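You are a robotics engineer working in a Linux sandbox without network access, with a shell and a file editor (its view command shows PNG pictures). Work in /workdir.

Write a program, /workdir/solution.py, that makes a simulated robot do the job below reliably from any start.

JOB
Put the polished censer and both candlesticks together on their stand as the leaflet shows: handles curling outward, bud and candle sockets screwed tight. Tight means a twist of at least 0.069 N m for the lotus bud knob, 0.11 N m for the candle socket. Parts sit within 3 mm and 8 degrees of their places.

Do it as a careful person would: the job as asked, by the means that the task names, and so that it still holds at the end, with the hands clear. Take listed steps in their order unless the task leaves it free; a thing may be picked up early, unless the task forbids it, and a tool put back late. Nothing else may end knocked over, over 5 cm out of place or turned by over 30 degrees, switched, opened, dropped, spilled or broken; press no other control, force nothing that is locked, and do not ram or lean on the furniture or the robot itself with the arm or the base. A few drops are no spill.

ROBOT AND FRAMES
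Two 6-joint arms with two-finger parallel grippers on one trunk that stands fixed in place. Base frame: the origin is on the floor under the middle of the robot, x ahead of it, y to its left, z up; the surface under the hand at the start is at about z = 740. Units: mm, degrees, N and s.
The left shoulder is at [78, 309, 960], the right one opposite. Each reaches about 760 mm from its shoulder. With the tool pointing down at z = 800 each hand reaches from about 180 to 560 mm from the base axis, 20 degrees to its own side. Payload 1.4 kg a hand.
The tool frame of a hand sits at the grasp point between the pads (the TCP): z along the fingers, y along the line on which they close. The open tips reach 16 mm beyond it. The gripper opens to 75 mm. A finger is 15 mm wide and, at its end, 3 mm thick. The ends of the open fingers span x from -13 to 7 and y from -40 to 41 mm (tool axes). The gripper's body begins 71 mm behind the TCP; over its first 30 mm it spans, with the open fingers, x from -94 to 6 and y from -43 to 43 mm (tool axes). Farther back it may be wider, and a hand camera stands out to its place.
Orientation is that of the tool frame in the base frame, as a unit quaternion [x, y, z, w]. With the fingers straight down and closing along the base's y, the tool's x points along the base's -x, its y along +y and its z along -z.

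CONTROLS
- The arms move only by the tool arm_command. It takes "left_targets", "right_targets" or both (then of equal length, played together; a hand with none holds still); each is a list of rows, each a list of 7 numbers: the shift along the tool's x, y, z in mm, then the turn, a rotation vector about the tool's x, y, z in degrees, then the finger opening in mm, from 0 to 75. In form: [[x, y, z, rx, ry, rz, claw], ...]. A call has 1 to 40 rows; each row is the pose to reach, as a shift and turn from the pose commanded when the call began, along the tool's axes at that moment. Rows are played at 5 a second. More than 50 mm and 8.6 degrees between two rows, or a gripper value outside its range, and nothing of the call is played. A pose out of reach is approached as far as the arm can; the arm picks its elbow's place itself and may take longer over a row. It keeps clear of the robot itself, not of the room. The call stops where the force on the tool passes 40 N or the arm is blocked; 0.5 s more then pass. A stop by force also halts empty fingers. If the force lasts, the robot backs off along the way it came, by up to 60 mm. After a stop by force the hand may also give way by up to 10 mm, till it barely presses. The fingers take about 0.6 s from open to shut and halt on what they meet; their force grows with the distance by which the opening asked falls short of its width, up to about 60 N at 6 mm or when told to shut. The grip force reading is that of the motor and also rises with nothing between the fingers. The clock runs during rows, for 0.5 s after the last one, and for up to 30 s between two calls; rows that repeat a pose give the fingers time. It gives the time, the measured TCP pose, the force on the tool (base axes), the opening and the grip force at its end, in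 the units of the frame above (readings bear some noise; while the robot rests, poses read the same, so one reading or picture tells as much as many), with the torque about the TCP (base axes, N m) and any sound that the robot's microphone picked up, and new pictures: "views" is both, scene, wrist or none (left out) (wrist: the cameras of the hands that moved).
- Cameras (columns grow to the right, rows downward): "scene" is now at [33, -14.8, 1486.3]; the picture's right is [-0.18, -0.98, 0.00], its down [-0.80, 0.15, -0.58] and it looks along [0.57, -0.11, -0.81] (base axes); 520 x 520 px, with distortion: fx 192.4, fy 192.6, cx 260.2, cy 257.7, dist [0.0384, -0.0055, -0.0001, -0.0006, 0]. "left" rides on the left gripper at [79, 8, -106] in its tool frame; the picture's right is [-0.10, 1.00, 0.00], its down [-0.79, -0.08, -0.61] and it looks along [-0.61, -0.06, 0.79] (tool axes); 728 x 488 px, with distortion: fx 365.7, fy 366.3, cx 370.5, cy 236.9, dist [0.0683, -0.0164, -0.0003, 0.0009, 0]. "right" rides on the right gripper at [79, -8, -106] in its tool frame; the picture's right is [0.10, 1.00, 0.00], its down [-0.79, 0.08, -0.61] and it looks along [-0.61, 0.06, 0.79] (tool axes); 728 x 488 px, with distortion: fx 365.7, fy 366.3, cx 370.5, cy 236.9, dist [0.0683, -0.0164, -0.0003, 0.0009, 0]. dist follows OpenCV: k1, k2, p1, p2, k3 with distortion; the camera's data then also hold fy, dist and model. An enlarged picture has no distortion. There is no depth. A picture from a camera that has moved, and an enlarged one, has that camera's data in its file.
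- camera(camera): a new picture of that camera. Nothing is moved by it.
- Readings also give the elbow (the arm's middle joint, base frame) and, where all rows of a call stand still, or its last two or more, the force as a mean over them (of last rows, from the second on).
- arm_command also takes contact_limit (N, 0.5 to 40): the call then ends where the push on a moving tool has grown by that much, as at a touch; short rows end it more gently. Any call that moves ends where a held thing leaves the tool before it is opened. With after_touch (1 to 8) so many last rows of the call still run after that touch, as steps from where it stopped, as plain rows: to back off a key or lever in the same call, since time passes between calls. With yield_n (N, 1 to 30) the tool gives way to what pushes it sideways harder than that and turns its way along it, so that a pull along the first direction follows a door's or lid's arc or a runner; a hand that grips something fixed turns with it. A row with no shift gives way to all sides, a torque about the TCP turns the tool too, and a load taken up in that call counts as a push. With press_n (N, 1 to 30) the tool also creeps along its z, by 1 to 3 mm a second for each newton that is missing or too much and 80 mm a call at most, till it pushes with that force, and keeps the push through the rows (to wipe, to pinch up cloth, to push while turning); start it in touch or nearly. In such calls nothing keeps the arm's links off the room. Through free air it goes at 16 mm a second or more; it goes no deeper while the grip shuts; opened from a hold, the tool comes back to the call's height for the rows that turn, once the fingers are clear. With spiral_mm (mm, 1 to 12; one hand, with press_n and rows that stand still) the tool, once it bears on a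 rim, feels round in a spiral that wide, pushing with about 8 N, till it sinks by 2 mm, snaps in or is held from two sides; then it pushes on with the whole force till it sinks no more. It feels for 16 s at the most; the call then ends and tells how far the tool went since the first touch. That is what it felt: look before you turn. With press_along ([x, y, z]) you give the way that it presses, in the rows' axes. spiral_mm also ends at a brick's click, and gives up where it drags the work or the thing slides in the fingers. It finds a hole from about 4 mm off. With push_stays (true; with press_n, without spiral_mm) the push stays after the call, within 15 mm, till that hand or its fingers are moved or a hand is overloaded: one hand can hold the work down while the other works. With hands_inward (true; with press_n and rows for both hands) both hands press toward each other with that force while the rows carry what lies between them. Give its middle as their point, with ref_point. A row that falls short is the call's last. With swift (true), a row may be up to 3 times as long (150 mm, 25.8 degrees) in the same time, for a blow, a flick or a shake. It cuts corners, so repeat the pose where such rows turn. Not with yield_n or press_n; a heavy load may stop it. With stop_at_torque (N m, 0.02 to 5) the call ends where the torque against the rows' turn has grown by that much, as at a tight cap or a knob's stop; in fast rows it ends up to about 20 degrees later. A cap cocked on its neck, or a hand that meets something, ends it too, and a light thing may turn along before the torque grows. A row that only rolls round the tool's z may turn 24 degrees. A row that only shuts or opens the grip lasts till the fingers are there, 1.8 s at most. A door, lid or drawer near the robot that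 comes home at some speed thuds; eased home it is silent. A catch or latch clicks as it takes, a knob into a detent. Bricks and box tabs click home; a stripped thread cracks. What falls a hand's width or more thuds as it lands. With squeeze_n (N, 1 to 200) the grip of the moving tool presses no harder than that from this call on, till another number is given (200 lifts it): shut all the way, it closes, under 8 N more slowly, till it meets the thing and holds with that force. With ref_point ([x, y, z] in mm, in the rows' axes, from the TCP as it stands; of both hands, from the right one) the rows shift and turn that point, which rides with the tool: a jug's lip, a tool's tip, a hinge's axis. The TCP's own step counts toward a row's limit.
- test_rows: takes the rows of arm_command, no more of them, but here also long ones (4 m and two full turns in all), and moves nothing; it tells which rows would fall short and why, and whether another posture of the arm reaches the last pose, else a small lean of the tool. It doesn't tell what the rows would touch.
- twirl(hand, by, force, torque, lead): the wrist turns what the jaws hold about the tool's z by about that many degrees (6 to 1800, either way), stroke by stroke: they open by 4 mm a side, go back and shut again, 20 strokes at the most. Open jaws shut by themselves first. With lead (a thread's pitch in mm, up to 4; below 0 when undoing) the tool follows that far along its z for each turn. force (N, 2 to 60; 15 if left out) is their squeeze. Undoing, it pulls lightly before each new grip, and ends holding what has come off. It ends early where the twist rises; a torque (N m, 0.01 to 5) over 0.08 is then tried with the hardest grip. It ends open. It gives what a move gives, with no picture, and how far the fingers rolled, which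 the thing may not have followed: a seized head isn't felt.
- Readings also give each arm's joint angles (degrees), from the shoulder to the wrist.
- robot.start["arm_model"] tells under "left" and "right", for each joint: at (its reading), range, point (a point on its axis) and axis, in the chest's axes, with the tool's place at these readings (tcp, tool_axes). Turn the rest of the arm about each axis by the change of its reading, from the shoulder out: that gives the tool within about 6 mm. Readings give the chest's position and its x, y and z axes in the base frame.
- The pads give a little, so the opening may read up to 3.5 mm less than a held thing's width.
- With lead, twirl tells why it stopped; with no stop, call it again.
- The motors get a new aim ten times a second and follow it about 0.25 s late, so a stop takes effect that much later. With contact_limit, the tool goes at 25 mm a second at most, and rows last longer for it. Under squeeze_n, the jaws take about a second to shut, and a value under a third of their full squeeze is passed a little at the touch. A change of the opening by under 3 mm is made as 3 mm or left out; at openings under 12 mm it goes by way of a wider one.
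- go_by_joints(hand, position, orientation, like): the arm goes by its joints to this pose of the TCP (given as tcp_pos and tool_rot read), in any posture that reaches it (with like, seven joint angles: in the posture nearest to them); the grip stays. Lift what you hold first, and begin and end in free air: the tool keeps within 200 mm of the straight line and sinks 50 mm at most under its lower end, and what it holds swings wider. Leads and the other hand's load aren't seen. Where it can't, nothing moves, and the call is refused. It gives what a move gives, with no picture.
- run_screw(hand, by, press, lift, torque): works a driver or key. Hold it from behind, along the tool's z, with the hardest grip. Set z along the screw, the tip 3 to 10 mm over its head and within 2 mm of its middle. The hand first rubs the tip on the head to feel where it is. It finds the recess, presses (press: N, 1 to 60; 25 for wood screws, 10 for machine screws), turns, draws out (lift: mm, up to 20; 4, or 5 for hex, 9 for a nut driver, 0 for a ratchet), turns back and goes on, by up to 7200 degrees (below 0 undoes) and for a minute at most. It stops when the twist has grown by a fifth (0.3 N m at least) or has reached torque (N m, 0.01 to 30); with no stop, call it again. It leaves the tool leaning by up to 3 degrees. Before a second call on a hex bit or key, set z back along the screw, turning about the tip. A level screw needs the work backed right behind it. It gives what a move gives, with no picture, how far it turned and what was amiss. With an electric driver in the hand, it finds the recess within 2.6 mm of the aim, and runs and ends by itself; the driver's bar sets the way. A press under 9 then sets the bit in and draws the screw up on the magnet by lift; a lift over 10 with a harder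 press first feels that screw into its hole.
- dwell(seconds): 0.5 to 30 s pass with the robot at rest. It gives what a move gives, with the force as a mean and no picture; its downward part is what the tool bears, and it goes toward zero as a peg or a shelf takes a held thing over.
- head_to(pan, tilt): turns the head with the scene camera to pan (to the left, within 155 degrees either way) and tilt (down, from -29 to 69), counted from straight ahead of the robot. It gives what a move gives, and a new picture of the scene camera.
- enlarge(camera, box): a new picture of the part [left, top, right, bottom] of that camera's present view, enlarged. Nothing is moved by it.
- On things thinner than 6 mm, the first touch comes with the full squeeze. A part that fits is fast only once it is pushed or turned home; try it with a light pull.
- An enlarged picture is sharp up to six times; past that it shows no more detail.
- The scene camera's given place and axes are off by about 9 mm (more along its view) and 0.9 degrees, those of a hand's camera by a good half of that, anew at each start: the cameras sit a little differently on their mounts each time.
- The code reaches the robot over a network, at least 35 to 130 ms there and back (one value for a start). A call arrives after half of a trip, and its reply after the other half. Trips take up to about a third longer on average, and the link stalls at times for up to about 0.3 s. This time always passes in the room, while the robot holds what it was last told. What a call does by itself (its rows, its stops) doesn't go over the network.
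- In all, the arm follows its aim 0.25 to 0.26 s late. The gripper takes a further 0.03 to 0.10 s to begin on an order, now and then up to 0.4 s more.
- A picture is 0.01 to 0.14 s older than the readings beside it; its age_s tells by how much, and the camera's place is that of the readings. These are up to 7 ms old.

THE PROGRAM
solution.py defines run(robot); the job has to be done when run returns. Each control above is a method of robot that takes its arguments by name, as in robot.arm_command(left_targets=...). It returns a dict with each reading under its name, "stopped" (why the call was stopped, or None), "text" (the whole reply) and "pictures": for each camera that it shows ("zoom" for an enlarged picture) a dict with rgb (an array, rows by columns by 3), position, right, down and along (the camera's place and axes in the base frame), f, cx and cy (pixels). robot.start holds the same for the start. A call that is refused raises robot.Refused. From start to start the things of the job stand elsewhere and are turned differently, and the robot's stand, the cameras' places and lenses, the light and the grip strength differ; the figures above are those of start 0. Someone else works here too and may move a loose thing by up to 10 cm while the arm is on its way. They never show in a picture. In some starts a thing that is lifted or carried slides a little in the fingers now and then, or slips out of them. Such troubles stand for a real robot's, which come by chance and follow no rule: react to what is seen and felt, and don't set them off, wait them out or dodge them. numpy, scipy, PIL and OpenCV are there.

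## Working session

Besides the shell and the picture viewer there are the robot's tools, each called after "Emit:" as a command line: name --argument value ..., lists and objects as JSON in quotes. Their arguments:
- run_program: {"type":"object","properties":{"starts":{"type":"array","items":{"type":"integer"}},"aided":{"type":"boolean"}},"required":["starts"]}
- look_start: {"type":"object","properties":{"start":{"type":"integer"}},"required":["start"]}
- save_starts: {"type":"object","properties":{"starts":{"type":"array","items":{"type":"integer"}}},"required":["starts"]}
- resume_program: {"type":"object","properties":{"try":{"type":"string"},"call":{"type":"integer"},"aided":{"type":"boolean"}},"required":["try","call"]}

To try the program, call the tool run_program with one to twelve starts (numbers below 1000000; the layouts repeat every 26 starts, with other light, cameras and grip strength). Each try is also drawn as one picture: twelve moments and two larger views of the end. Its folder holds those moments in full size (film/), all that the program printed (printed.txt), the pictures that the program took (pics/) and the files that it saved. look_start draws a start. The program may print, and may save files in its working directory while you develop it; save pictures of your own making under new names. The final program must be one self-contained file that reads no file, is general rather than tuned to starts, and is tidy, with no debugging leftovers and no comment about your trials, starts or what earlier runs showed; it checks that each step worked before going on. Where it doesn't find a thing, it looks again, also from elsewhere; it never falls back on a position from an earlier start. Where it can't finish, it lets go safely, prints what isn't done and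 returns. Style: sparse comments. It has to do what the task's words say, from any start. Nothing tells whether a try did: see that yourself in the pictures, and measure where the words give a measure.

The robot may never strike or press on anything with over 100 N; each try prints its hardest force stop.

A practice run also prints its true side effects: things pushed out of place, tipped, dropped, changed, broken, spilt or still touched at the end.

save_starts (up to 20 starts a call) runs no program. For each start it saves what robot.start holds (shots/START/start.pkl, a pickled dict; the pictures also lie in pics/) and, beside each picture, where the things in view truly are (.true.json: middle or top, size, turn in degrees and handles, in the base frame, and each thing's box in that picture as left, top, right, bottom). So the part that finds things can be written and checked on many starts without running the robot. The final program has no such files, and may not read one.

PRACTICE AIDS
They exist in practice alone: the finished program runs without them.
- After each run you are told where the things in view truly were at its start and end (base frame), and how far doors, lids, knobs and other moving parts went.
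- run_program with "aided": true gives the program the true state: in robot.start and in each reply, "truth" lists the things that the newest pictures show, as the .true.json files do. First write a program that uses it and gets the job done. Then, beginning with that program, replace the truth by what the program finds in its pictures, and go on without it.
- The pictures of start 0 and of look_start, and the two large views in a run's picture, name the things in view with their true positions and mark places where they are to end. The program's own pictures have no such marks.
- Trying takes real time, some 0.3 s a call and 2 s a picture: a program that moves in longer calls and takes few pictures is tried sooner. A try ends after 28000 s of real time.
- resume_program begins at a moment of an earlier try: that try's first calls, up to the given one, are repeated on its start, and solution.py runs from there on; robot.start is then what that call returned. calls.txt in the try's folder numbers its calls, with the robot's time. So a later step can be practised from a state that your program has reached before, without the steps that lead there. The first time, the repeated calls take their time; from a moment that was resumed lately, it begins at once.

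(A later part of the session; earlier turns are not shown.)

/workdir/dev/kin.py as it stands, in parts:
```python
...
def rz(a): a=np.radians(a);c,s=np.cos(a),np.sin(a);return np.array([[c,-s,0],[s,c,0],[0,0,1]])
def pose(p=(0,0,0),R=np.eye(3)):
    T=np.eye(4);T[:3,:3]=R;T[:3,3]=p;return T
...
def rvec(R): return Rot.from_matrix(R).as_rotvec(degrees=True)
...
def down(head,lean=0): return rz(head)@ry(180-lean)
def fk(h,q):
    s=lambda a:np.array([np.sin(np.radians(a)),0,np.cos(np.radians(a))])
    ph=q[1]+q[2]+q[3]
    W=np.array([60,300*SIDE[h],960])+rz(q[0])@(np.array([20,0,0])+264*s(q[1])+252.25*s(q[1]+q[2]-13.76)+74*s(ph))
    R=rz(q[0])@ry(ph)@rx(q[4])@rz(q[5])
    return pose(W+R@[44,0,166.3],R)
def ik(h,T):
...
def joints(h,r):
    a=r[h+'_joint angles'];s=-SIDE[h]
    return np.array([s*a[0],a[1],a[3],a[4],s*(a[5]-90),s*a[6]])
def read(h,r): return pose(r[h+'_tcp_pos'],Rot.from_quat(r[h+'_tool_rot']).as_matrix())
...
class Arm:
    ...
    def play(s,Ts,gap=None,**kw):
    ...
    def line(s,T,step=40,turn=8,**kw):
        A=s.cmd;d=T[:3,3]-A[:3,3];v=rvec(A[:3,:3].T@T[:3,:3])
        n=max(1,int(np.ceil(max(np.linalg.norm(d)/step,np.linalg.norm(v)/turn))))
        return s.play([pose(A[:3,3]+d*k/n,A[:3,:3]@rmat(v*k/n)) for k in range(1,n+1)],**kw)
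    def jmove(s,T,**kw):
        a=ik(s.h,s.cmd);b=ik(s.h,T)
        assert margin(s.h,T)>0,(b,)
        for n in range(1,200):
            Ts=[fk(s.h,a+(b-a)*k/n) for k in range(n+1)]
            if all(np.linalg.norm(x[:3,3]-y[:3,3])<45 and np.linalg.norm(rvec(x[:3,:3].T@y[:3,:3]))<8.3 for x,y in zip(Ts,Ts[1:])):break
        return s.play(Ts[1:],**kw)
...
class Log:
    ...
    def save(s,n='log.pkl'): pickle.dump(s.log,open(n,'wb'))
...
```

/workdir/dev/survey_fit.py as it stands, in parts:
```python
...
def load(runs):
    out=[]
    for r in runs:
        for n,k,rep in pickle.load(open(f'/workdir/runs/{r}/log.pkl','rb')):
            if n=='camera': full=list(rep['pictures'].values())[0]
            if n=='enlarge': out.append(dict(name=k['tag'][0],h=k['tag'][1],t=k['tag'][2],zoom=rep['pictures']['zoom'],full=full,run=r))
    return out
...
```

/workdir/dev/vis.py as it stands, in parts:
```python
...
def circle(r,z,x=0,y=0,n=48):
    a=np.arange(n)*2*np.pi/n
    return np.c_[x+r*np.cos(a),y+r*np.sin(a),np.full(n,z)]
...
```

View /workdir/v/a.png

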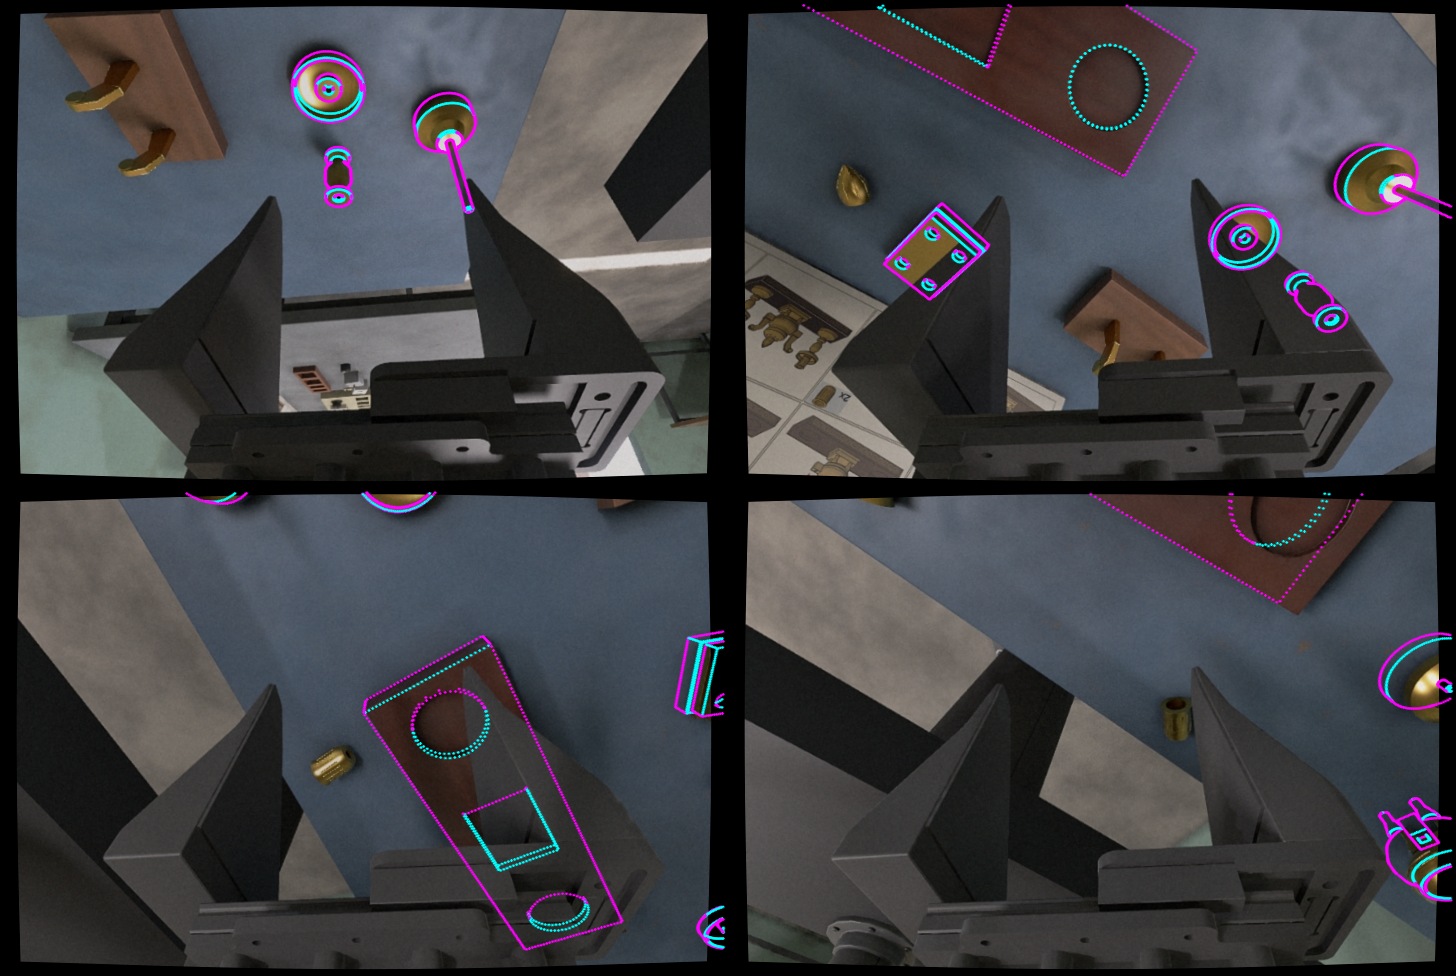

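```bash
cd /workdir/dev; cat > plot.py <<'E'
import numpy as np,cv2
from PIL import Image
COL=[(0,0,255),(255,0,0),(0,150,0),(200,0,200),(0,170,170),(120,120,0)]
def panel(series,w=300,h=260,title=''):
    im=np.full((h,w,3),255,np.uint8);S=[np.c_[np.arange(len(s)),s] if np.ndim(s)==1 else np.array(s) for s in series];A=np.concatenate(S);lo,hi=A.min(0),A.max(0)+1e-9
    f=lambda P:np.c_[35+(P[:,0]-lo[0])/(hi[0]-lo[0])*(w-42),h-18-(P[:,1]-lo[1])/(hi[1]-lo[1])*(h-34)].astype(np.int32)
    for k in(0,1):
        st=min([s for s in(.01,.02,.05,.1,.2,.5,1,2,5,10,20,50,100,200,500,1000) if (hi[k]-lo[k])/s<8])
        for v in np.arange(np.ceil(lo[k]/st),hi[k]/st)*st:
            p=f(np.array([[v,v]]))[0]
            if k: cv2.line(im,(35,p[1]),(w,p[1]),(220,220,220));cv2.putText(im,f'{v:g}',(0,p[1]+4),0,.35,(0,0,0))
            else: cv2.line(im,(p[0],0),(p[0],h-18),(220,220,220));cv2.putText(im,f'{v:g}',(p[0]-6,h-4),0,.35,(0,0,0))
    for s,c in zip(S,COL):
        P=f(s);cv2.polylines(im,[P],False,c,1,cv2.LINE_AA)
        for p in P: cv2.circle(im,tuple(map(int,p)),1,c,-1)
    cv2.putText(im,title,(40,11),0,.4,(0,0,0));return im
def grid(rows,out='/workdir/v/a.png'): Image.fromarray(np.vstack([np.hstack(r) for r in rows])).save(out)
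E
cat > chk.py <<'E'
from kin import *
from plot import *
h='right';R=[]
for s in(3,9,14):
    log=[e for e in pickle.load(open(f'../runs/017_start{s}/log.pkl','rb'))[1:] if e[1]['tag']];q0=log[0][1]['tag'][1]
    Q=np.array([joints(h,r)-q0 for n,k,r in log]);C=np.array([k['tag'][1]-q0 for n,k,r in log])
    R.append([panel([Q[:,j],C[:,j]]) for j in range(6)])
grid(R)
E
OPENBLAS_NUM_THREADS=1 python3 chk.py
```

```text
(no output)
```

View /workdir/v/a.png

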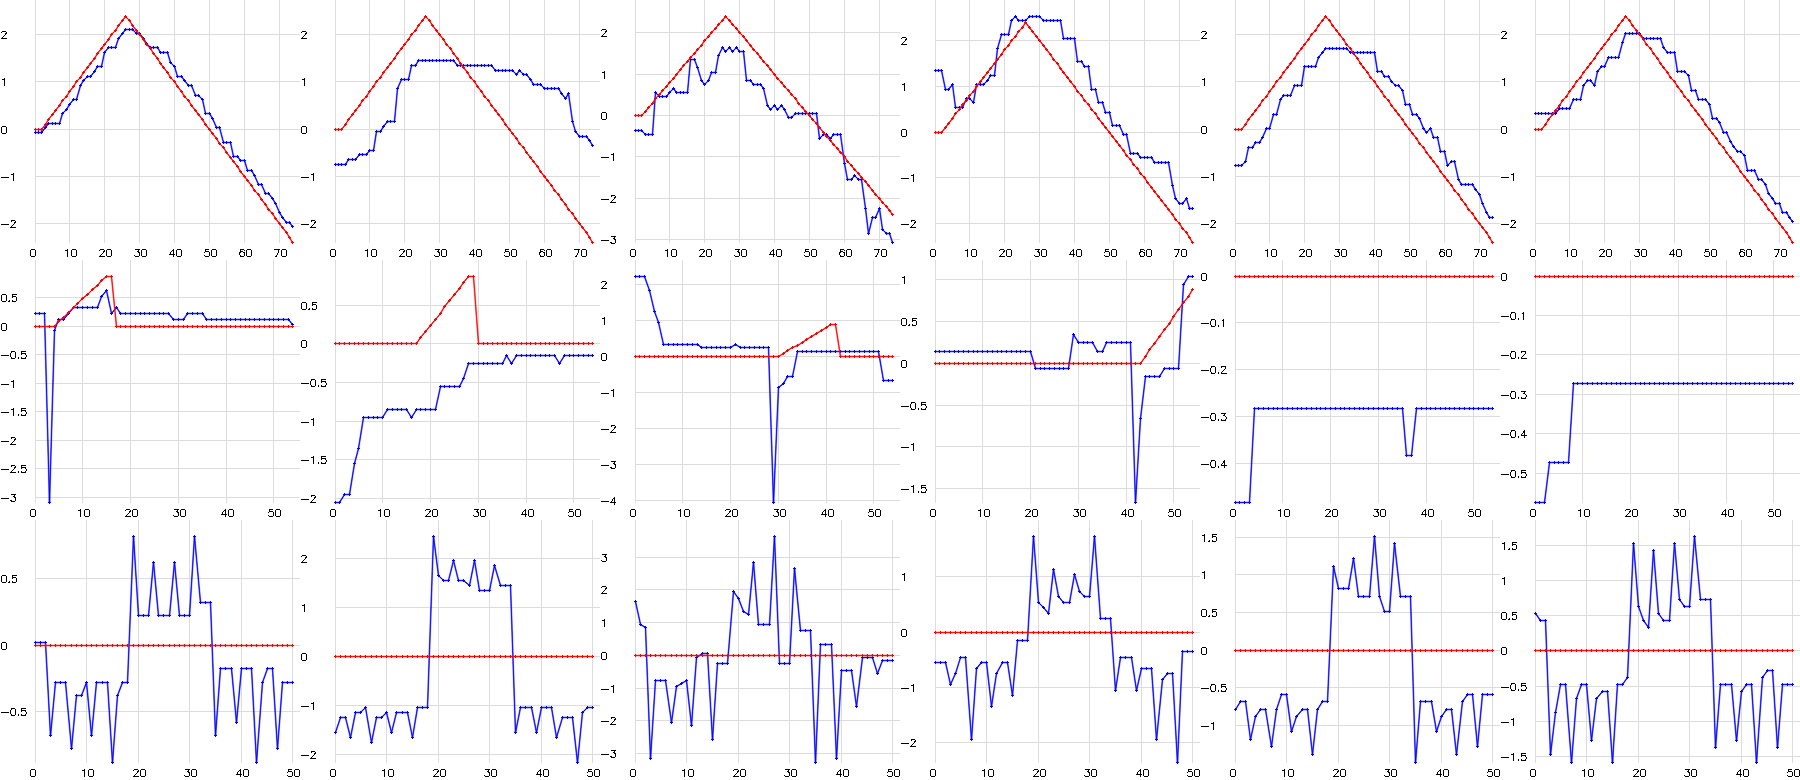

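```bash
cd /workdir/dev; cat > chk.py <<'E'
from kin import *
from plot import *
h='right';R=[]
def J(h,q):
    T=fk(h,q);return np.array([np.r_[(fk(h,q+d)-T)[:3,3]/1000,np.radians(rvec(fk(h,q+d)[:3,:3]@T[:3,:3].T))] for d in np.eye(6)*.01]).T/np.radians(.01)
for s in(3,9):
    log=[e for e in pickle.load(open(f'../runs/017_start{s}/log.pkl','rb'))[1:] if e[1]['tag']];q0=log[0][1]['tag'][1]
    Q=np.array([joints(h,r)-q0 for n,k,r in log]);C=np.array([k['tag'][1]-q0 for n,k,r in log])
    tau=np.array([-J(h,joints(h,r)).T@np.r_[r[h+'_force'],r[h+'_torque']] for n,k,r in log])
    R.append([panel([(C-Q)[:,j],tau[:,j]/[1.4,1.4,1.4,.18,.18,.18][j]]) for j in range(6)])
    if s==3:
        P=np.array([np.r_[(read(h,r)-fk(h,q0))[:3,3],rvec(read(h,r)[:3,:3]@fk(h,q0)[:3,:3].T)] for n,k,r in log]);Pc=np.array([np.r_[(fk(h,q0+c)-fk(h,q0))[:3,3],rvec(fk(h,q0+c)[:3,:3]@fk(h,q0)[:3,:3].T)] for c in C])
        R.append([panel([P[:,j],Pc[:,j]]) for j in range(6)])
grid(R)
print(log[5][2]['text'])
E
OPENBLAS_NUM_THREADS=1 python3 chk.py
```

```text
time: 8.2
left_tcp_pos: [255.1, 468.6, 958.5]
left_tool_rot: [-0.007, 1.0, 0.0, -0.007]
left_force: [-1.1, -1.1, 0.9]
left_torque: [-0.04, 0.0, 0.0]
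left_finger_gap: 74.9
left_grasp_force: 0.0
left_joint angles: [-35.1, 5.4, 0.0, 104.0, 71.3, 90.4, -34.3]
left_elbow: [97.1, 326.0, 1223.0]
right_tcp_pos: [476.8, -60.3, 906.4]
right_tool_rot: [-0.178, 0.978, 0.021, 0.104]
right_force: [-8.7, -5.3, -3.0]
right_torque: [0.01, 0.0, 0.05]
right_finger_gap: 74.9
right_grasp_force: 0.1
right_joint angles: [29.7, 49.7, 0.0, 49.5, 68.7, 91.7, 8.9]
right_elbow: [252.0, -189.9, 1130.9]
right joints allow a turn about the tool's z of: [110.0, -130.0]
chest position: [0.0, 0.1, 959.9]
chest axes: [[1.0, 0.0, 0.0], [0.0, 1.0, 0.0], [0.0, 0.0, 1.0]]
head pan, tilt: [1.6, 67.3]
```

View /workdir/v/a.png

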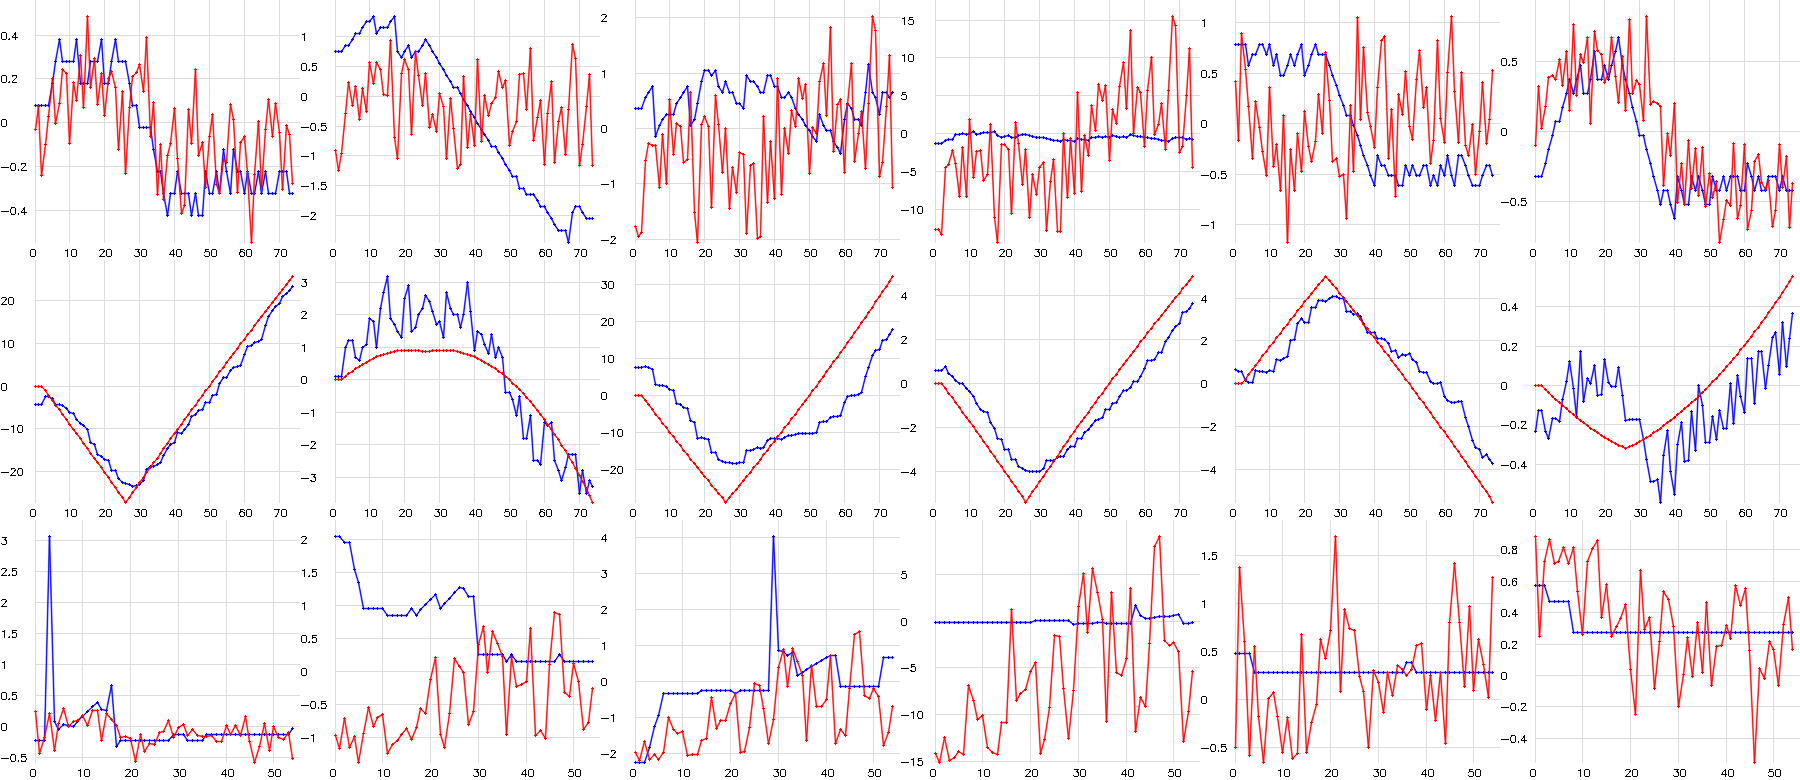

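```bash
cd /workdir; cat > solution.py <<'E'
import sys; sys.path.insert(0,'/workdir/dev')
from kin import *
def run(robot):
    robot=Log(robot);h='right';A=Arm(robot,h)
    T=pose([420,-60,840],down(20,12));A.jmove(pose([0,0,60])@T);A.jmove(T);q0=ik(h,T);print(q0)
    def go(q,tag,n=1,**k):
        robot.tag=(tag,q.copy());A.play([fk(h,q)]*n,**k)
    go(q0,'rest');go(q0,'rest');go(q0,'rest')
    n0=int(os.getcwd().split('start')[-1])
    for s in list(range(1,25))+list(range(23,-25,-1)): go(q0+.1*s,'all')
    for j in range(3):
        for s in list(range(1,30))+list(range(29,-1,-1)):
            go(ik(h,pose(np.eye(3)[j]*s*[.5,.5,1][j])@T),'xyz')
    rng=np.random.default_rng(0);band=np.array([.3,1.25,.8,.5,.55,.6])*[1,1,-1,1,1,1]
    for k in range(36):
        q=q0+rng.normal(0,.5,6);m=k%3
        amp=[[1,-1.4,1.4,-1.3,1.2,-1.1,1,-.9,.8,-.7,.5,-.3,0],np.repeat([1,-1.4,1.2,-1.1,1,-.9,.8,-.6,.3,0],2),np.repeat([1.5,-1.5,1.25,-1.1,1,-.9,.8,-.6,0],3)][m]
        robot.tag=('dither',q,m);A.play([fk(h,q+a*band) for a in amp])
    for k in range(24):
        v=[4,10][k//12]
        robot.tag=None;A.play([pose([0,0,40])@T]*2)
        robot.tag=('ramp',q0,v);A.play([pose([0,0,40*(1-(i+1)/v)])@T for i in range(v)])
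    robot.save()
E
```

```text
(no output)
```

Emit:
run_program --starts '[3]'

```text
start 3: the program ran to its end; ended at 423 s after 338 calls; force stops 0; side effects: none; picture: runs/018_start3/film.png
truly, at the start (base frame, mm): altar stand middle [561.0, -100.0, 752.0], turned 74.0 degrees; censer plinth middle [345.0, 109.0, 751.0], turned 115.0 degrees; censer bowl middle [659.0, -369.0, 774.0], turned 176.0 degrees; censer lid middle [368.0, -63.0, 758.0], turned -82.0 degrees; censer handle middle [491.0, 291.0, 779.0], turned 10.0 degrees; candlestick foot middle [566.0, 393.0, 794.0], turned 125.0 degrees; candlestick stem middle [369.0, 343.0, 767.0], turned -165.0 degrees; wax dish middle [666.0, 244.0, 746.0], turned 3.0 degrees; censer handle middle [501.0, 236.0, 779.0], turned 10.0 degrees; candlestick foot middle [614.0, -498.0, 794.0], turned -105.0 degrees; candlestick stem middle [335.0, -199.0, 767.0], turned -158.0 degrees; wax dish middle [440.0, -352.0, 746.0], turned -78.0 degrees; lotus bud knob middle [431.0, -134.0, 750.0], turned -27.0 degrees; candle socket middle [485.0, 155.0, 751.0], turned 1.0 degrees; candle socket middle [428.0, -272.0, 751.0], turned 171.0 degrees; handle block middle [487.0, 262.0, 751.0], turned -80.0 degrees
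truly, at the end (base frame, mm): altar stand middle [561.0, -100.0, 752.0], turned 74.0 degrees; censer plinth middle [345.0, 109.0, 751.0], turned 115.0 degrees; censer lid middle [368.0, -63.0, 758.0], turned -82.0 degrees; censer handle middle [491.0, 291.0, 779.0], turned 10.0 degrees; candlestick foot middle [566.0, 393.0, 794.0], turned 125.0 degrees; candlestick stem middle [369.0, 343.0, 767.0], turned -165.0 degrees; wax dish middle [666.0, 244.0, 746.0], turned 3.0 degrees; censer handle middle [501.0, 236.0, 779.0], turned 10.0 degrees; candlestick stem middle [335.0, -199.0, 767.0], turned -158.0 degrees; wax dish middle [440.0, -352.0, 746.0], turned -78.0 degrees; lotus bud knob middle [431.0, -134.0, 750.0], turned -27.0 degrees; candle socket middle [485.0, 155.0, 751.0], turned 1.0 degrees; candle socket middle [428.0, -272.0, 751.0], turned 171.0 degrees; handle block middle [487.0, 262.0, 751.0], turned -80.0 degrees; censer leaflet middle [855.0, 47.0, 873.0], turned -96.0 degrees
[33.43 39.18 83.15 45.98  2.77 13.15]
```

```bash
cd /workdir/dev; cat > chk.py <<'E'
from kin import *
from plot import *
h='right';R=[]
log=[e for e in pickle.load(open(f'../runs/018_start3/log.pkl','rb'))[1:] if e[1]['tag']];q0=log[0][1]['tag'][1];print(q0)
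for t in('all','xyz'):
    L=[e for e in log if e[1]['tag'][0]==t]
    Q=np.array([joints(h,r)-q0 for n,k,r in L]);C=np.array([k['tag'][1]-q0 for n,k,r in L])
    R.append([panel([Q[:,j],C[:,j]]) for j in range(6)])
P=np.array([np.r_[(read(h,r)-fk(h,q0))[:3,3],rvec(read(h,r)[:3,:3]@fk(h,q0)[:3,:3].T)] for n,k,r in L]);Pc=np.array([np.r_[(fk(h,q0+c)-fk(h,q0))[:3,3],rvec(fk(h,q0+c)[:3,:3]@fk(h,q0)[:3,:3].T)] for c in C])
R.append([panel([P[:,j],Pc[:,j]]) for j in range(6)])
grid(R)
for t,ms in(('dither',(0,1,2)),('ramp',(4,10))):
    for m in ms:
        L=[e for e in log if e[1]['tag'][0]==t and e[1]['tag'][2]==m]
        E=np.array([np.r_[joints(h,r)-k['tag'][1],(read(h,r)-fk(h,k['tag'][1]))[:3,3]] for n,k,r in L]);print(t,m,E.mean(0),E.std(0))
E
OPENBLAS_NUM_THREADS=1 python3 chk.py
```

```text
[33.43 39.18 83.15 45.98  2.77 13.15]
dither 0 [ 0.01  0.14  0.23 -0.1   0.05 -0.04 -1.01 -0.66 -2.02] [0.16 0.5  0.25 0.17 0.19 0.16 1.78 1.44 3.64]
dither 1 [-0.06 -0.02  0.31 -0.07 -0.07 -0.05 -1.02 -0.94 -1.18] [0.07 0.21 0.22 0.2  0.08 0.1  0.63 0.47 1.45]
dither 2 [ 0.    0.11  0.35 -0.17 -0.    0.01 -1.12 -0.8  -2.08] [0.05 0.16 0.23 0.11 0.07 0.07 0.79 0.58 1.11]
ramp 4 [-0.   -1.26 -0.68  1.03  0.03  0.19  1.68  1.08 11.91] [0.04 0.06 0.17 0.18 0.   0.05 0.89 0.67 0.69]
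ramp 10 [-0.01 -1.18 -0.74  0.77  0.03  0.15  2.78  1.78 11.82] [0.04 0.   0.22 0.1  0.   0.   0.86 0.39 0.86]
```

View /workdir/v/a.png

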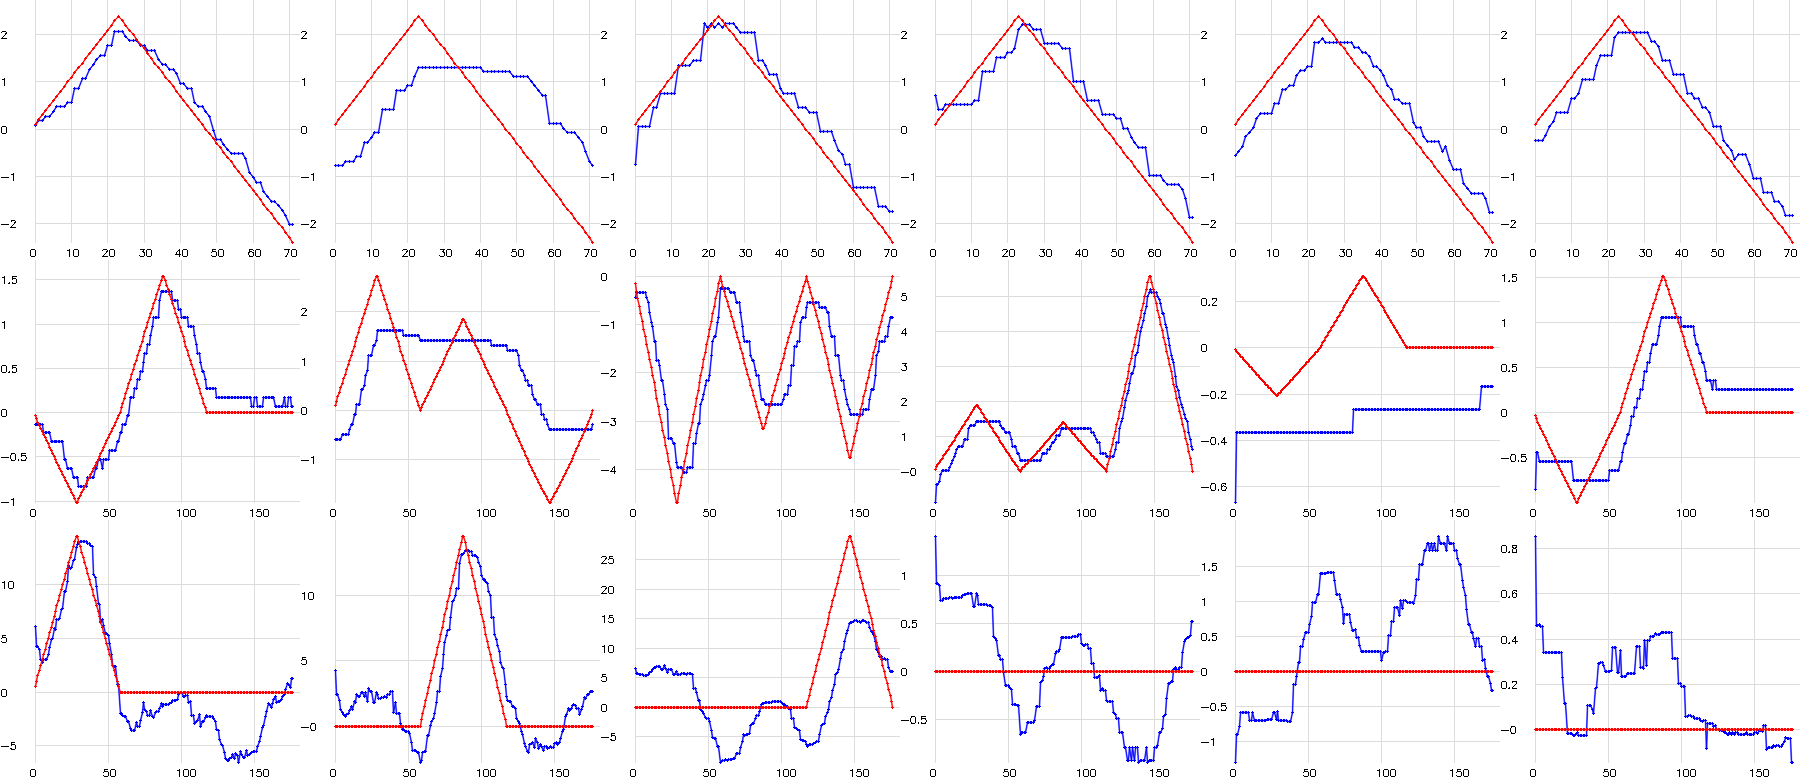

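```bash
cd /workdir; cat > solution.py <<'E'
import sys; sys.path.insert(0,'/workdir/dev')
from kin import *
def run(robot):
    robot=Log(robot);h='right';A=Arm(robot,h)
    T=pose([420,-60,840],down(20,12));A.jmove(pose([0,0,60])@T);A.jmove(T);q0=ik(h,T)
    n0=int(os.getcwd().split('start')[-1]);rng=np.random.default_rng(n0)
    band=np.array([.3,1.2,.7,.5,.55,.55])
    for k in range(210):
        q=joints(h,A.r);m=k%3
        mask=np.array([0,0,0,1,1,0]) if n0==3 else np.array([[1,1,0,0,0,1],[1,0,1,0,0,1]][k//3%2])
        s=np.where(abs(q-q0)>1.5,np.sign(q0-q),rng.choice([-1,1],6))*mask;d=rng.uniform(0,1,6)
        if m==0: rows=[q+s*(band+d-.2)]*2+[q+s*d]
        if m==1: d=d-.5;rows=[q-s*(band+.8)]*2+[q+s*(band+d)]*3+[q+s*d]
        if m==2: d=d*1.2;rows=[q+s*(band+d-.2),q]
        robot.tag=(m,q,s,d);A.play([fk(h,x) for x in [q]+rows])
    robot.save()
E
```

```text
(no output)
```

Emit:
run_program --starts '[3,9]' --aided true

```text
start 3: the program ran to its end; ended at 313 s after 212 calls; force stops 0; side effects: none; picture: runs/019_start3/film.png
truly, at the start (base frame, mm): altar stand middle [561.0, -100.0, 752.0], turned 74.0 degrees; censer plinth middle [345.0, 109.0, 751.0], turned 115.0 degrees; censer bowl middle [659.0, -369.0, 774.0], turned 176.0 degrees; censer lid middle [368.0, -63.0, 758.0], turned -82.0 degrees; censer handle middle [491.0, 291.0, 779.0], turned 10.0 degrees; candlestick foot middle [566.0, 393.0, 794.0], turned 125.0 degrees; candlestick stem middle [369.0, 343.0, 767.0], turned -165.0 degrees; wax dish middle [666.0, 244.0, 746.0], turned 3.0 degrees; censer handle middle [501.0, 236.0, 779.0], turned 10.0 degrees; candlestick foot middle [614.0, -498.0, 794.0], turned -105.0 degrees; candlestick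 stem middle [335.0, -199.0, 767.0], turned -158.0 degrees; wax dish middle [440.0, -352.0, 746.0], turned -78.0 degrees; lotus bud knob middle [431.0, -134.0, 750.0], turned -27.0 degrees; candle socket middle [485.0, 155.0, 751.0], turned 1.0 degrees; candle socket middle [428.0, -272.0, 751.0], turned 171.0 degrees; handle block middle [487.0, 262.0, 751.0], turned -80.0 degrees
truly, at the end (base frame, mm): altar stand middle [561.0, -100.0, 752.0], turned 74.0 degrees; censer plinth middle [345.0, 109.0, 751.0], turned 115.0 degrees; censer lid middle [368.0, -63.0, 758.0], turned -82.0 degrees; censer handle middle [491.0, 291.0, 779.0], turned 10.0 degrees; candlestick foot middle [566.0, 393.0, 794.0], turned 125.0 degrees; candlestick stem middle [369.0, 343.0, 767.0], turned -165.0 degrees; wax dish middle [666.0, 244.0, 746.0], turned 3.0 degrees; censer handle middle [501.0, 236.0, 779.0], turned 10.0 degrees; candlestick stem middle [335.0, -199.0, 767.0], turned -158.0 degrees; lotus bud knob middle [431.0, -134.0, 750.0], turned -27.0 degrees; candle socket middle [485.0, 155.0, 751.0], turned 1.0 degrees; candle socket middle [428.0, -272.0, 751.0], turned 171.0 degrees; handle block middle [487.0, 262.0, 751.0], turned -80.0 degrees; censer leaflet middle [855.0, 47.0, 873.0], turned -96.0 degrees

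start 9: the program ran to its end; ended at 327 s after 212 calls; force stops 0; side effects: none; picture: runs/019_start9/film.png
truly, at the start (base frame, mm): altar stand middle [406.0, 67.0, 752.0], turned -80.0 degrees; censer plinth middle [584.0, 146.0, 751.0], turned 170.0 degrees; censer bowl middle [325.0, -369.0, 774.0], turned 82.0 degrees; censer lid middle [417.0, -223.0, 758.0], turned -113.0 degrees; censer handle middle [549.0, 364.0, 779.0], turned -1.0 degrees; candlestick foot middle [309.0, 387.0, 794.0], turned -98.0 degrees; candlestick stem middle [408.0, 423.0, 767.0], turned 60.0 degrees; wax dish middle [407.0, 345.0, 746.0], turned -121.0 degrees; censer handle middle [548.0, 308.0, 779.0], turned -1.0 degrees; candlestick foot middle [508.0, -301.0, 794.0], turned -130.0 degrees; candlestick stem middle [681.0, -209.0, 767.0], turned -177.0 degrees; wax dish middle [585.0, -142.0, 746.0], turned -176.0 degrees; lotus bud knob middle [570.0, 63.0, 750.0], turned 43.0 degrees; candle socket middle [288.0, 170.0, 751.0], turned 17.0 degrees; candle socket middle [273.0, -95.0, 751.0], turned -135.0 degrees; handle block middle [539.0, 337.0, 751.0], turned -91.0 degrees
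truly, at the end (base frame, mm): altar stand middle [407.0, 67.0, 752.0], turned -80.0 degrees; censer plinth middle [584.0, 146.0, 751.0], turned 170.0 degrees; censer lid middle [417.0, -223.0, 758.0], turned -113.0 degrees; censer handle middle [549.0, 364.0, 779.0], turned -1.0 degrees; candlestick foot middle [309.0, 387.0, 794.0], turned -98.0 degrees; candlestick stem middle [408.0, 423.0, 767.0], turned 60.0 degrees; wax dish middle [407.0, 345.0, 746.0], turned -121.0 degrees; censer handle middle [548.0, 308.0, 779.0], turned -1.0 degrees; candlestick stem middle [681.0, -209.0, 767.0], turned -177.0 degrees; wax dish middle [585.0, -142.0, 746.0], turned -176.0 degrees; lotus bud knob middle [570.0, 63.0, 750.0], turned 43.0 degrees; candle socket middle [288.0, 170.0, 751.0], turned 17.0 degrees; candle socket middle [273.0, -95.0, 751.0], turned -135.0 degrees; handle block middle [539.0, 337.0, 751.0], turned -91.0 degrees
```

```bash
cd /workdir/dev; sed -i 's/P=f(s);cv2.polylines(im,\[P\],False,c,1,cv2.LINE_AA)/P=f(s)\n        if line: cv2.polylines(im,[P],False,c,1,cv2.LINE_AA)/; s/title=..)/title="",line=True)/; s/tuple(map(int,p)),1,c/tuple(map(int,p)),1 if line else 2,c/' plot.py; cat > chk.py <<'E'
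from kin import *
from plot import *
h='right';R=[]
log=[e for s in(3,9) for e in pickle.load(open(f'../runs/019_start{s}/log.pkl','rb'))[1:] if e[1]['tag']]
for m in range(3):
    L=[(k['tag'],joints(h,r)) for n,k,r in log if k['tag'][0]==m]
    R.append([panel([[(t[3][j],(q-t[1])[j]*t[2][j]) for t,q in L if t[2][j]==sg] for sg in(1,-1)],line=False) for j in range(6)])
    print([np.std([(q-t[1])[j] for t,q in L if t[2][j]==0]).round(2) for j in range(6)])
grid(R)
E
OPENBLAS_NUM_THREADS=1 python3 chk.py
```

```text
[np.float64(0.05), np.float64(0.02), np.float64(0.03), np.float64(0.07), np.float64(0.05), np.float64(0.03)]
[np.float64(0.06), np.float64(0.02), np.float64(0.03), np.float64(0.08), np.float64(0.18), np.float64(0.02)]
[np.float64(0.05), np.float64(0.02), np.float64(0.02), np.float64(0.05), np.float64(0.05), np.float64(0.0)]
```

View /workdir/v/a.png

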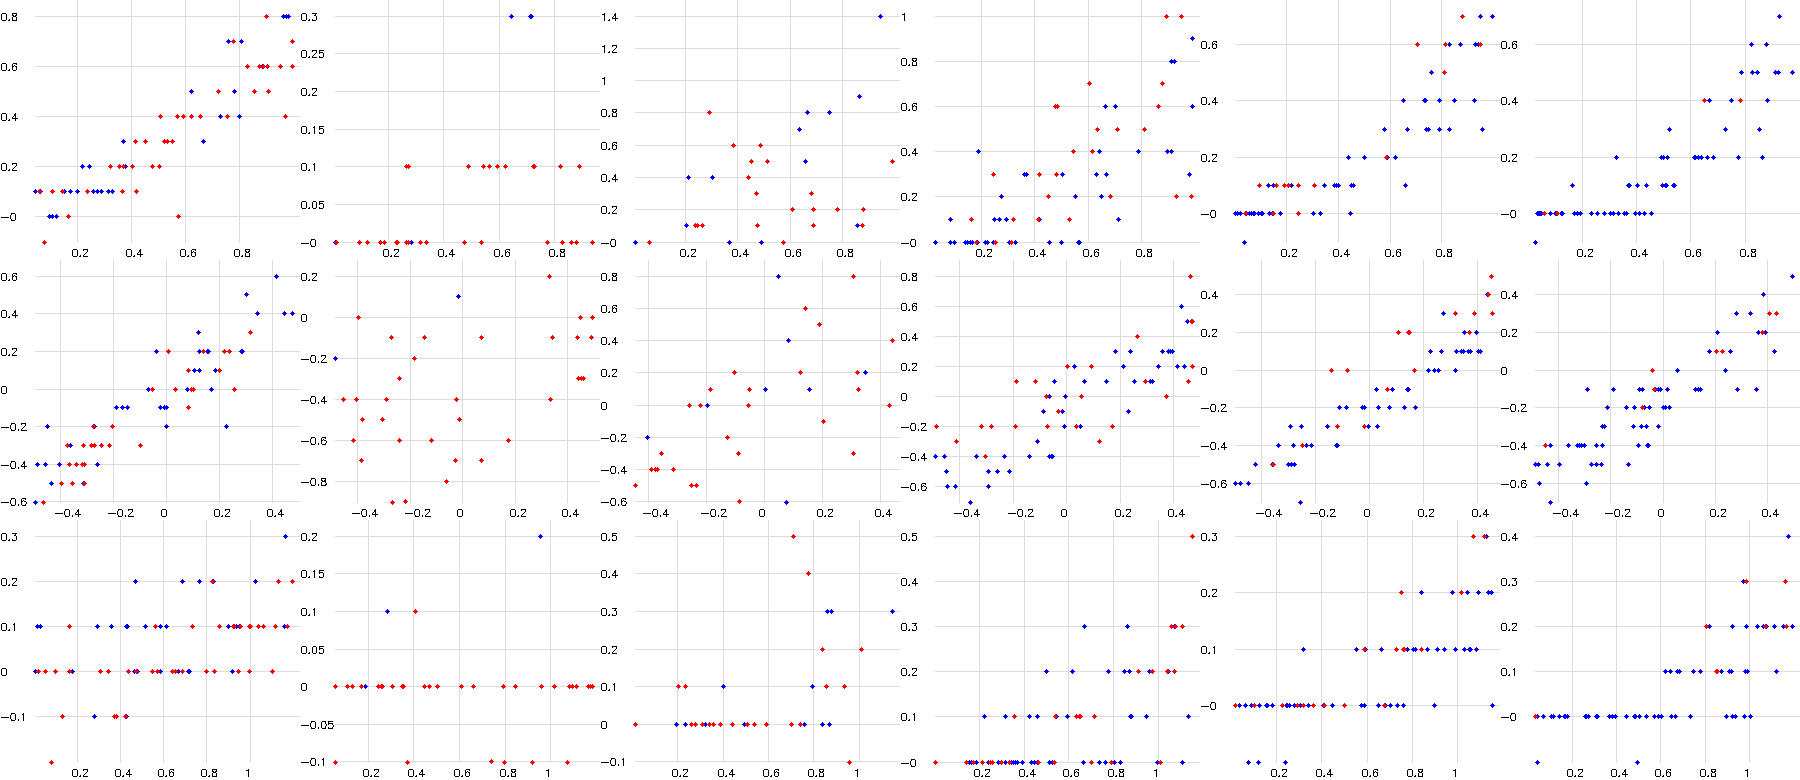

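```bash
cd /workdir
cat > solution.py <<'E'
import sys; sys.path.insert(0,'/workdir/dev')
from kin import *
def run(robot):
    robot=Log(robot);h='left';A=Arm(robot,h)
    t=[t for t in robot.start['truth'] if 'stand' in t['name']][0];c=np.array(t['centre']);ax=rz(t['yaw'])[:,0];ax*=np.sign(ax[1])
    P=c+115*ax;P[2]=0;R=down(180-75,5)
    R=down(-10,15)
    A.gap=0;A.jmove(pose(P+[0,0,850],R));A.line(pose(P+[0,0,790],R));A.line(pose(P+[0,0,755],R),step=5,views='wrist');print(A.T[:3,3])
    for k in range(1,9):
        A.line(pose(P+[-22*k,-6*k,755],R),step=5);print(A.T[:3,3],A.r[h+'_force'])
    A.line(pose([0,0,100])@A.cmd,views='both')
E
```

```text
(no output)
```

Emit:
run_program --starts '[9]' --aided true

```text
start 9: the program ran to its end; ended at 16 s after 12 calls; force stops 0; side effects: none; picture: runs/020_start9/film.png
truly, at the start (base frame, mm): altar stand middle [406.0, 67.0, 752.0], turned -80.0 degrees; censer plinth middle [584.0, 146.0, 751.0], turned 170.0 degrees; censer bowl middle [325.0, -369.0, 774.0], turned 82.0 degrees; censer lid middle [417.0, -223.0, 758.0], turned -113.0 degrees; censer handle middle [549.0, 364.0, 779.0], turned -1.0 degrees; candlestick foot middle [309.0, 387.0, 794.0], turned -98.0 degrees; candlestick stem middle [408.0, 423.0, 767.0], turned 60.0 degrees; wax dish middle [407.0, 345.0, 746.0], turned -121.0 degrees; censer handle middle [548.0, 308.0, 779.0], turned -1.0 degrees; candlestick foot middle [508.0, -301.0, 794.0], turned -130.0 degrees; candlestick stem middle [681.0, -209.0, 767.0], turned -177.0 degrees; wax dish middle [585.0, -142.0, 746.0], turned -176.0 degrees; lotus bud knob middle [570.0, 63.0, 750.0], turned 43.0 degrees; candle socket middle [288.0, 170.0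, 751.0], turned 17.0 degrees; candle socket middle [273.0, -95.0, 751.0], turned -135.0 degrees; handle block middle [539.0, 337.0, 751.0], turned -91.0 degrees
truly, at the end (base frame, mm): altar stand middle [401.0, 65.0, 752.0], turned -79.0 degrees; censer plinth middle [584.0, 146.0, 751.0], turned 170.0 degrees; censer bowl middle [325.0, -369.0, 774.0], turned 82.0 degrees; censer lid middle [417.0, -223.0, 758.0], turned -113.0 degrees; censer handle middle [549.0, 364.0, 779.0], turned -1.0 degrees; candlestick foot middle [309.0, 387.0, 794.0], turned -98.0 degrees; candlestick stem middle [408.0, 423.0, 767.0], turned 60.0 degrees; wax dish middle [407.0, 345.0, 746.0], turned -121.0 degrees; censer handle middle [548.0, 308.0, 779.0], turned -1.0 degrees; candlestick foot middle [508.0, -301.0, 794.0], turned -130.0 degrees; candlestick stem middle [681.0, -209.0, 767.0], turned -177.0 degrees; wax dish middle [585.0, -142.0, 746.0], turned -176.0 degrees; lotus bud knob middle [570.0, 63.0, 750.0], turned 43.0 degrees; candle socket middle [288.0, 170.0, 751.0], turned 17.0 degrees; candle socket middle [273.0, -95.0, 751.0], turned -135.0 degrees; handle block middle [539.0, 337.0, 751.0], turned -91.0 degrees
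[388.6 178.6 776.3]
[386.3 174.8 777.3] [2.2, 2.6, 15.5]
[383.7 172.7 778.7] [4.6, 4.0, 12.0]
[373.3 162.3 779.6] [5.9, 3.3, 11.5]
[361.5 153.6 779.9] [7.9, 5.2, 9.3]
[360.9 152.9 780.2] [10.3, 5.4, 6.8]
[360.9 152.9 780.2] [9.2, 4.3, 7.1]
[360.9 152.9 780.2] [9.6, 4.2, 7.3]
[360.8 152.9 780.2] [9.8, 3.6, 6.2]
```

```bash
cd /workdir; cat runs/020_start9/calls.txt | cut -c1-400
```

```text
1 2.4 s arm_command
2 3.4 s arm_command
3 5.4 s arm_command
4 7.0 s arm_command
5 8.6 s arm_command
6 10.2 s arm_command
7 11.8 s arm_command
8 12.8 s arm_command
9 13.6 s arm_command
10 14.4 s arm_command
11 15.2 s arm_command
12 16.4 s arm_command
```

View /workdir/runs/020_start9/film.png

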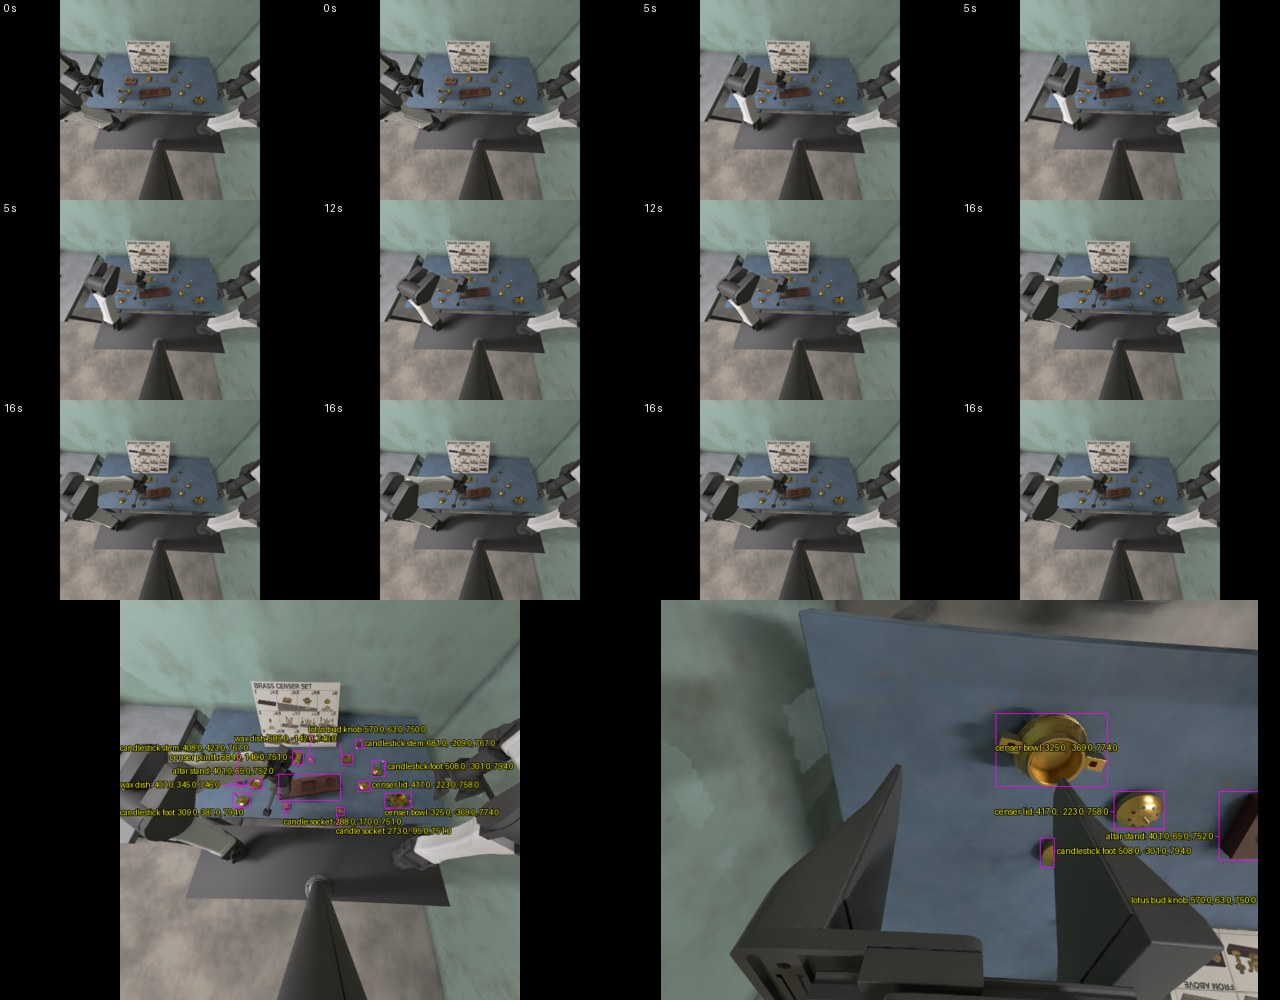

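```bash
cd /workdir; cat > solution.py <<'E'
import sys; sys.path.insert(0,'/workdir/dev')
from kin import *
def run(robot):
    robot=Log(robot);h='left';A=Arm(robot,h)
    t=[t for t in robot.start['truth'] if 'stand' in t['name']][0];c=np.array(t['centre']);ax=rz(t['yaw'])[:,0];ax*=np.sign(ax[1])
    P=c+115*ax;P[2]=0
    R=down(-10,5)
    A.gap=0;A.jmove(pose(P+[0,0,850],R));A.line(pose(P+[0,0,790],R));A.line(pose(P+[0,0,764],R),step=5);print(A.T[:3,3])
    for k in range(1,10):
        A.line(pose(P+[-20*k,-4*k,764],R),step=5);print(A.T[:3,3],A.cmd[:3,3],A.r[h+'_force'],[l for l in A.r['text'].split('\n') if not l.startswith(('left','right','chest','head'))])
    A.line(pose([0,0,100])@A.cmd);print(A.T[:3,3],A.cmd[:3,3])
E
```

```text
(no output)
```

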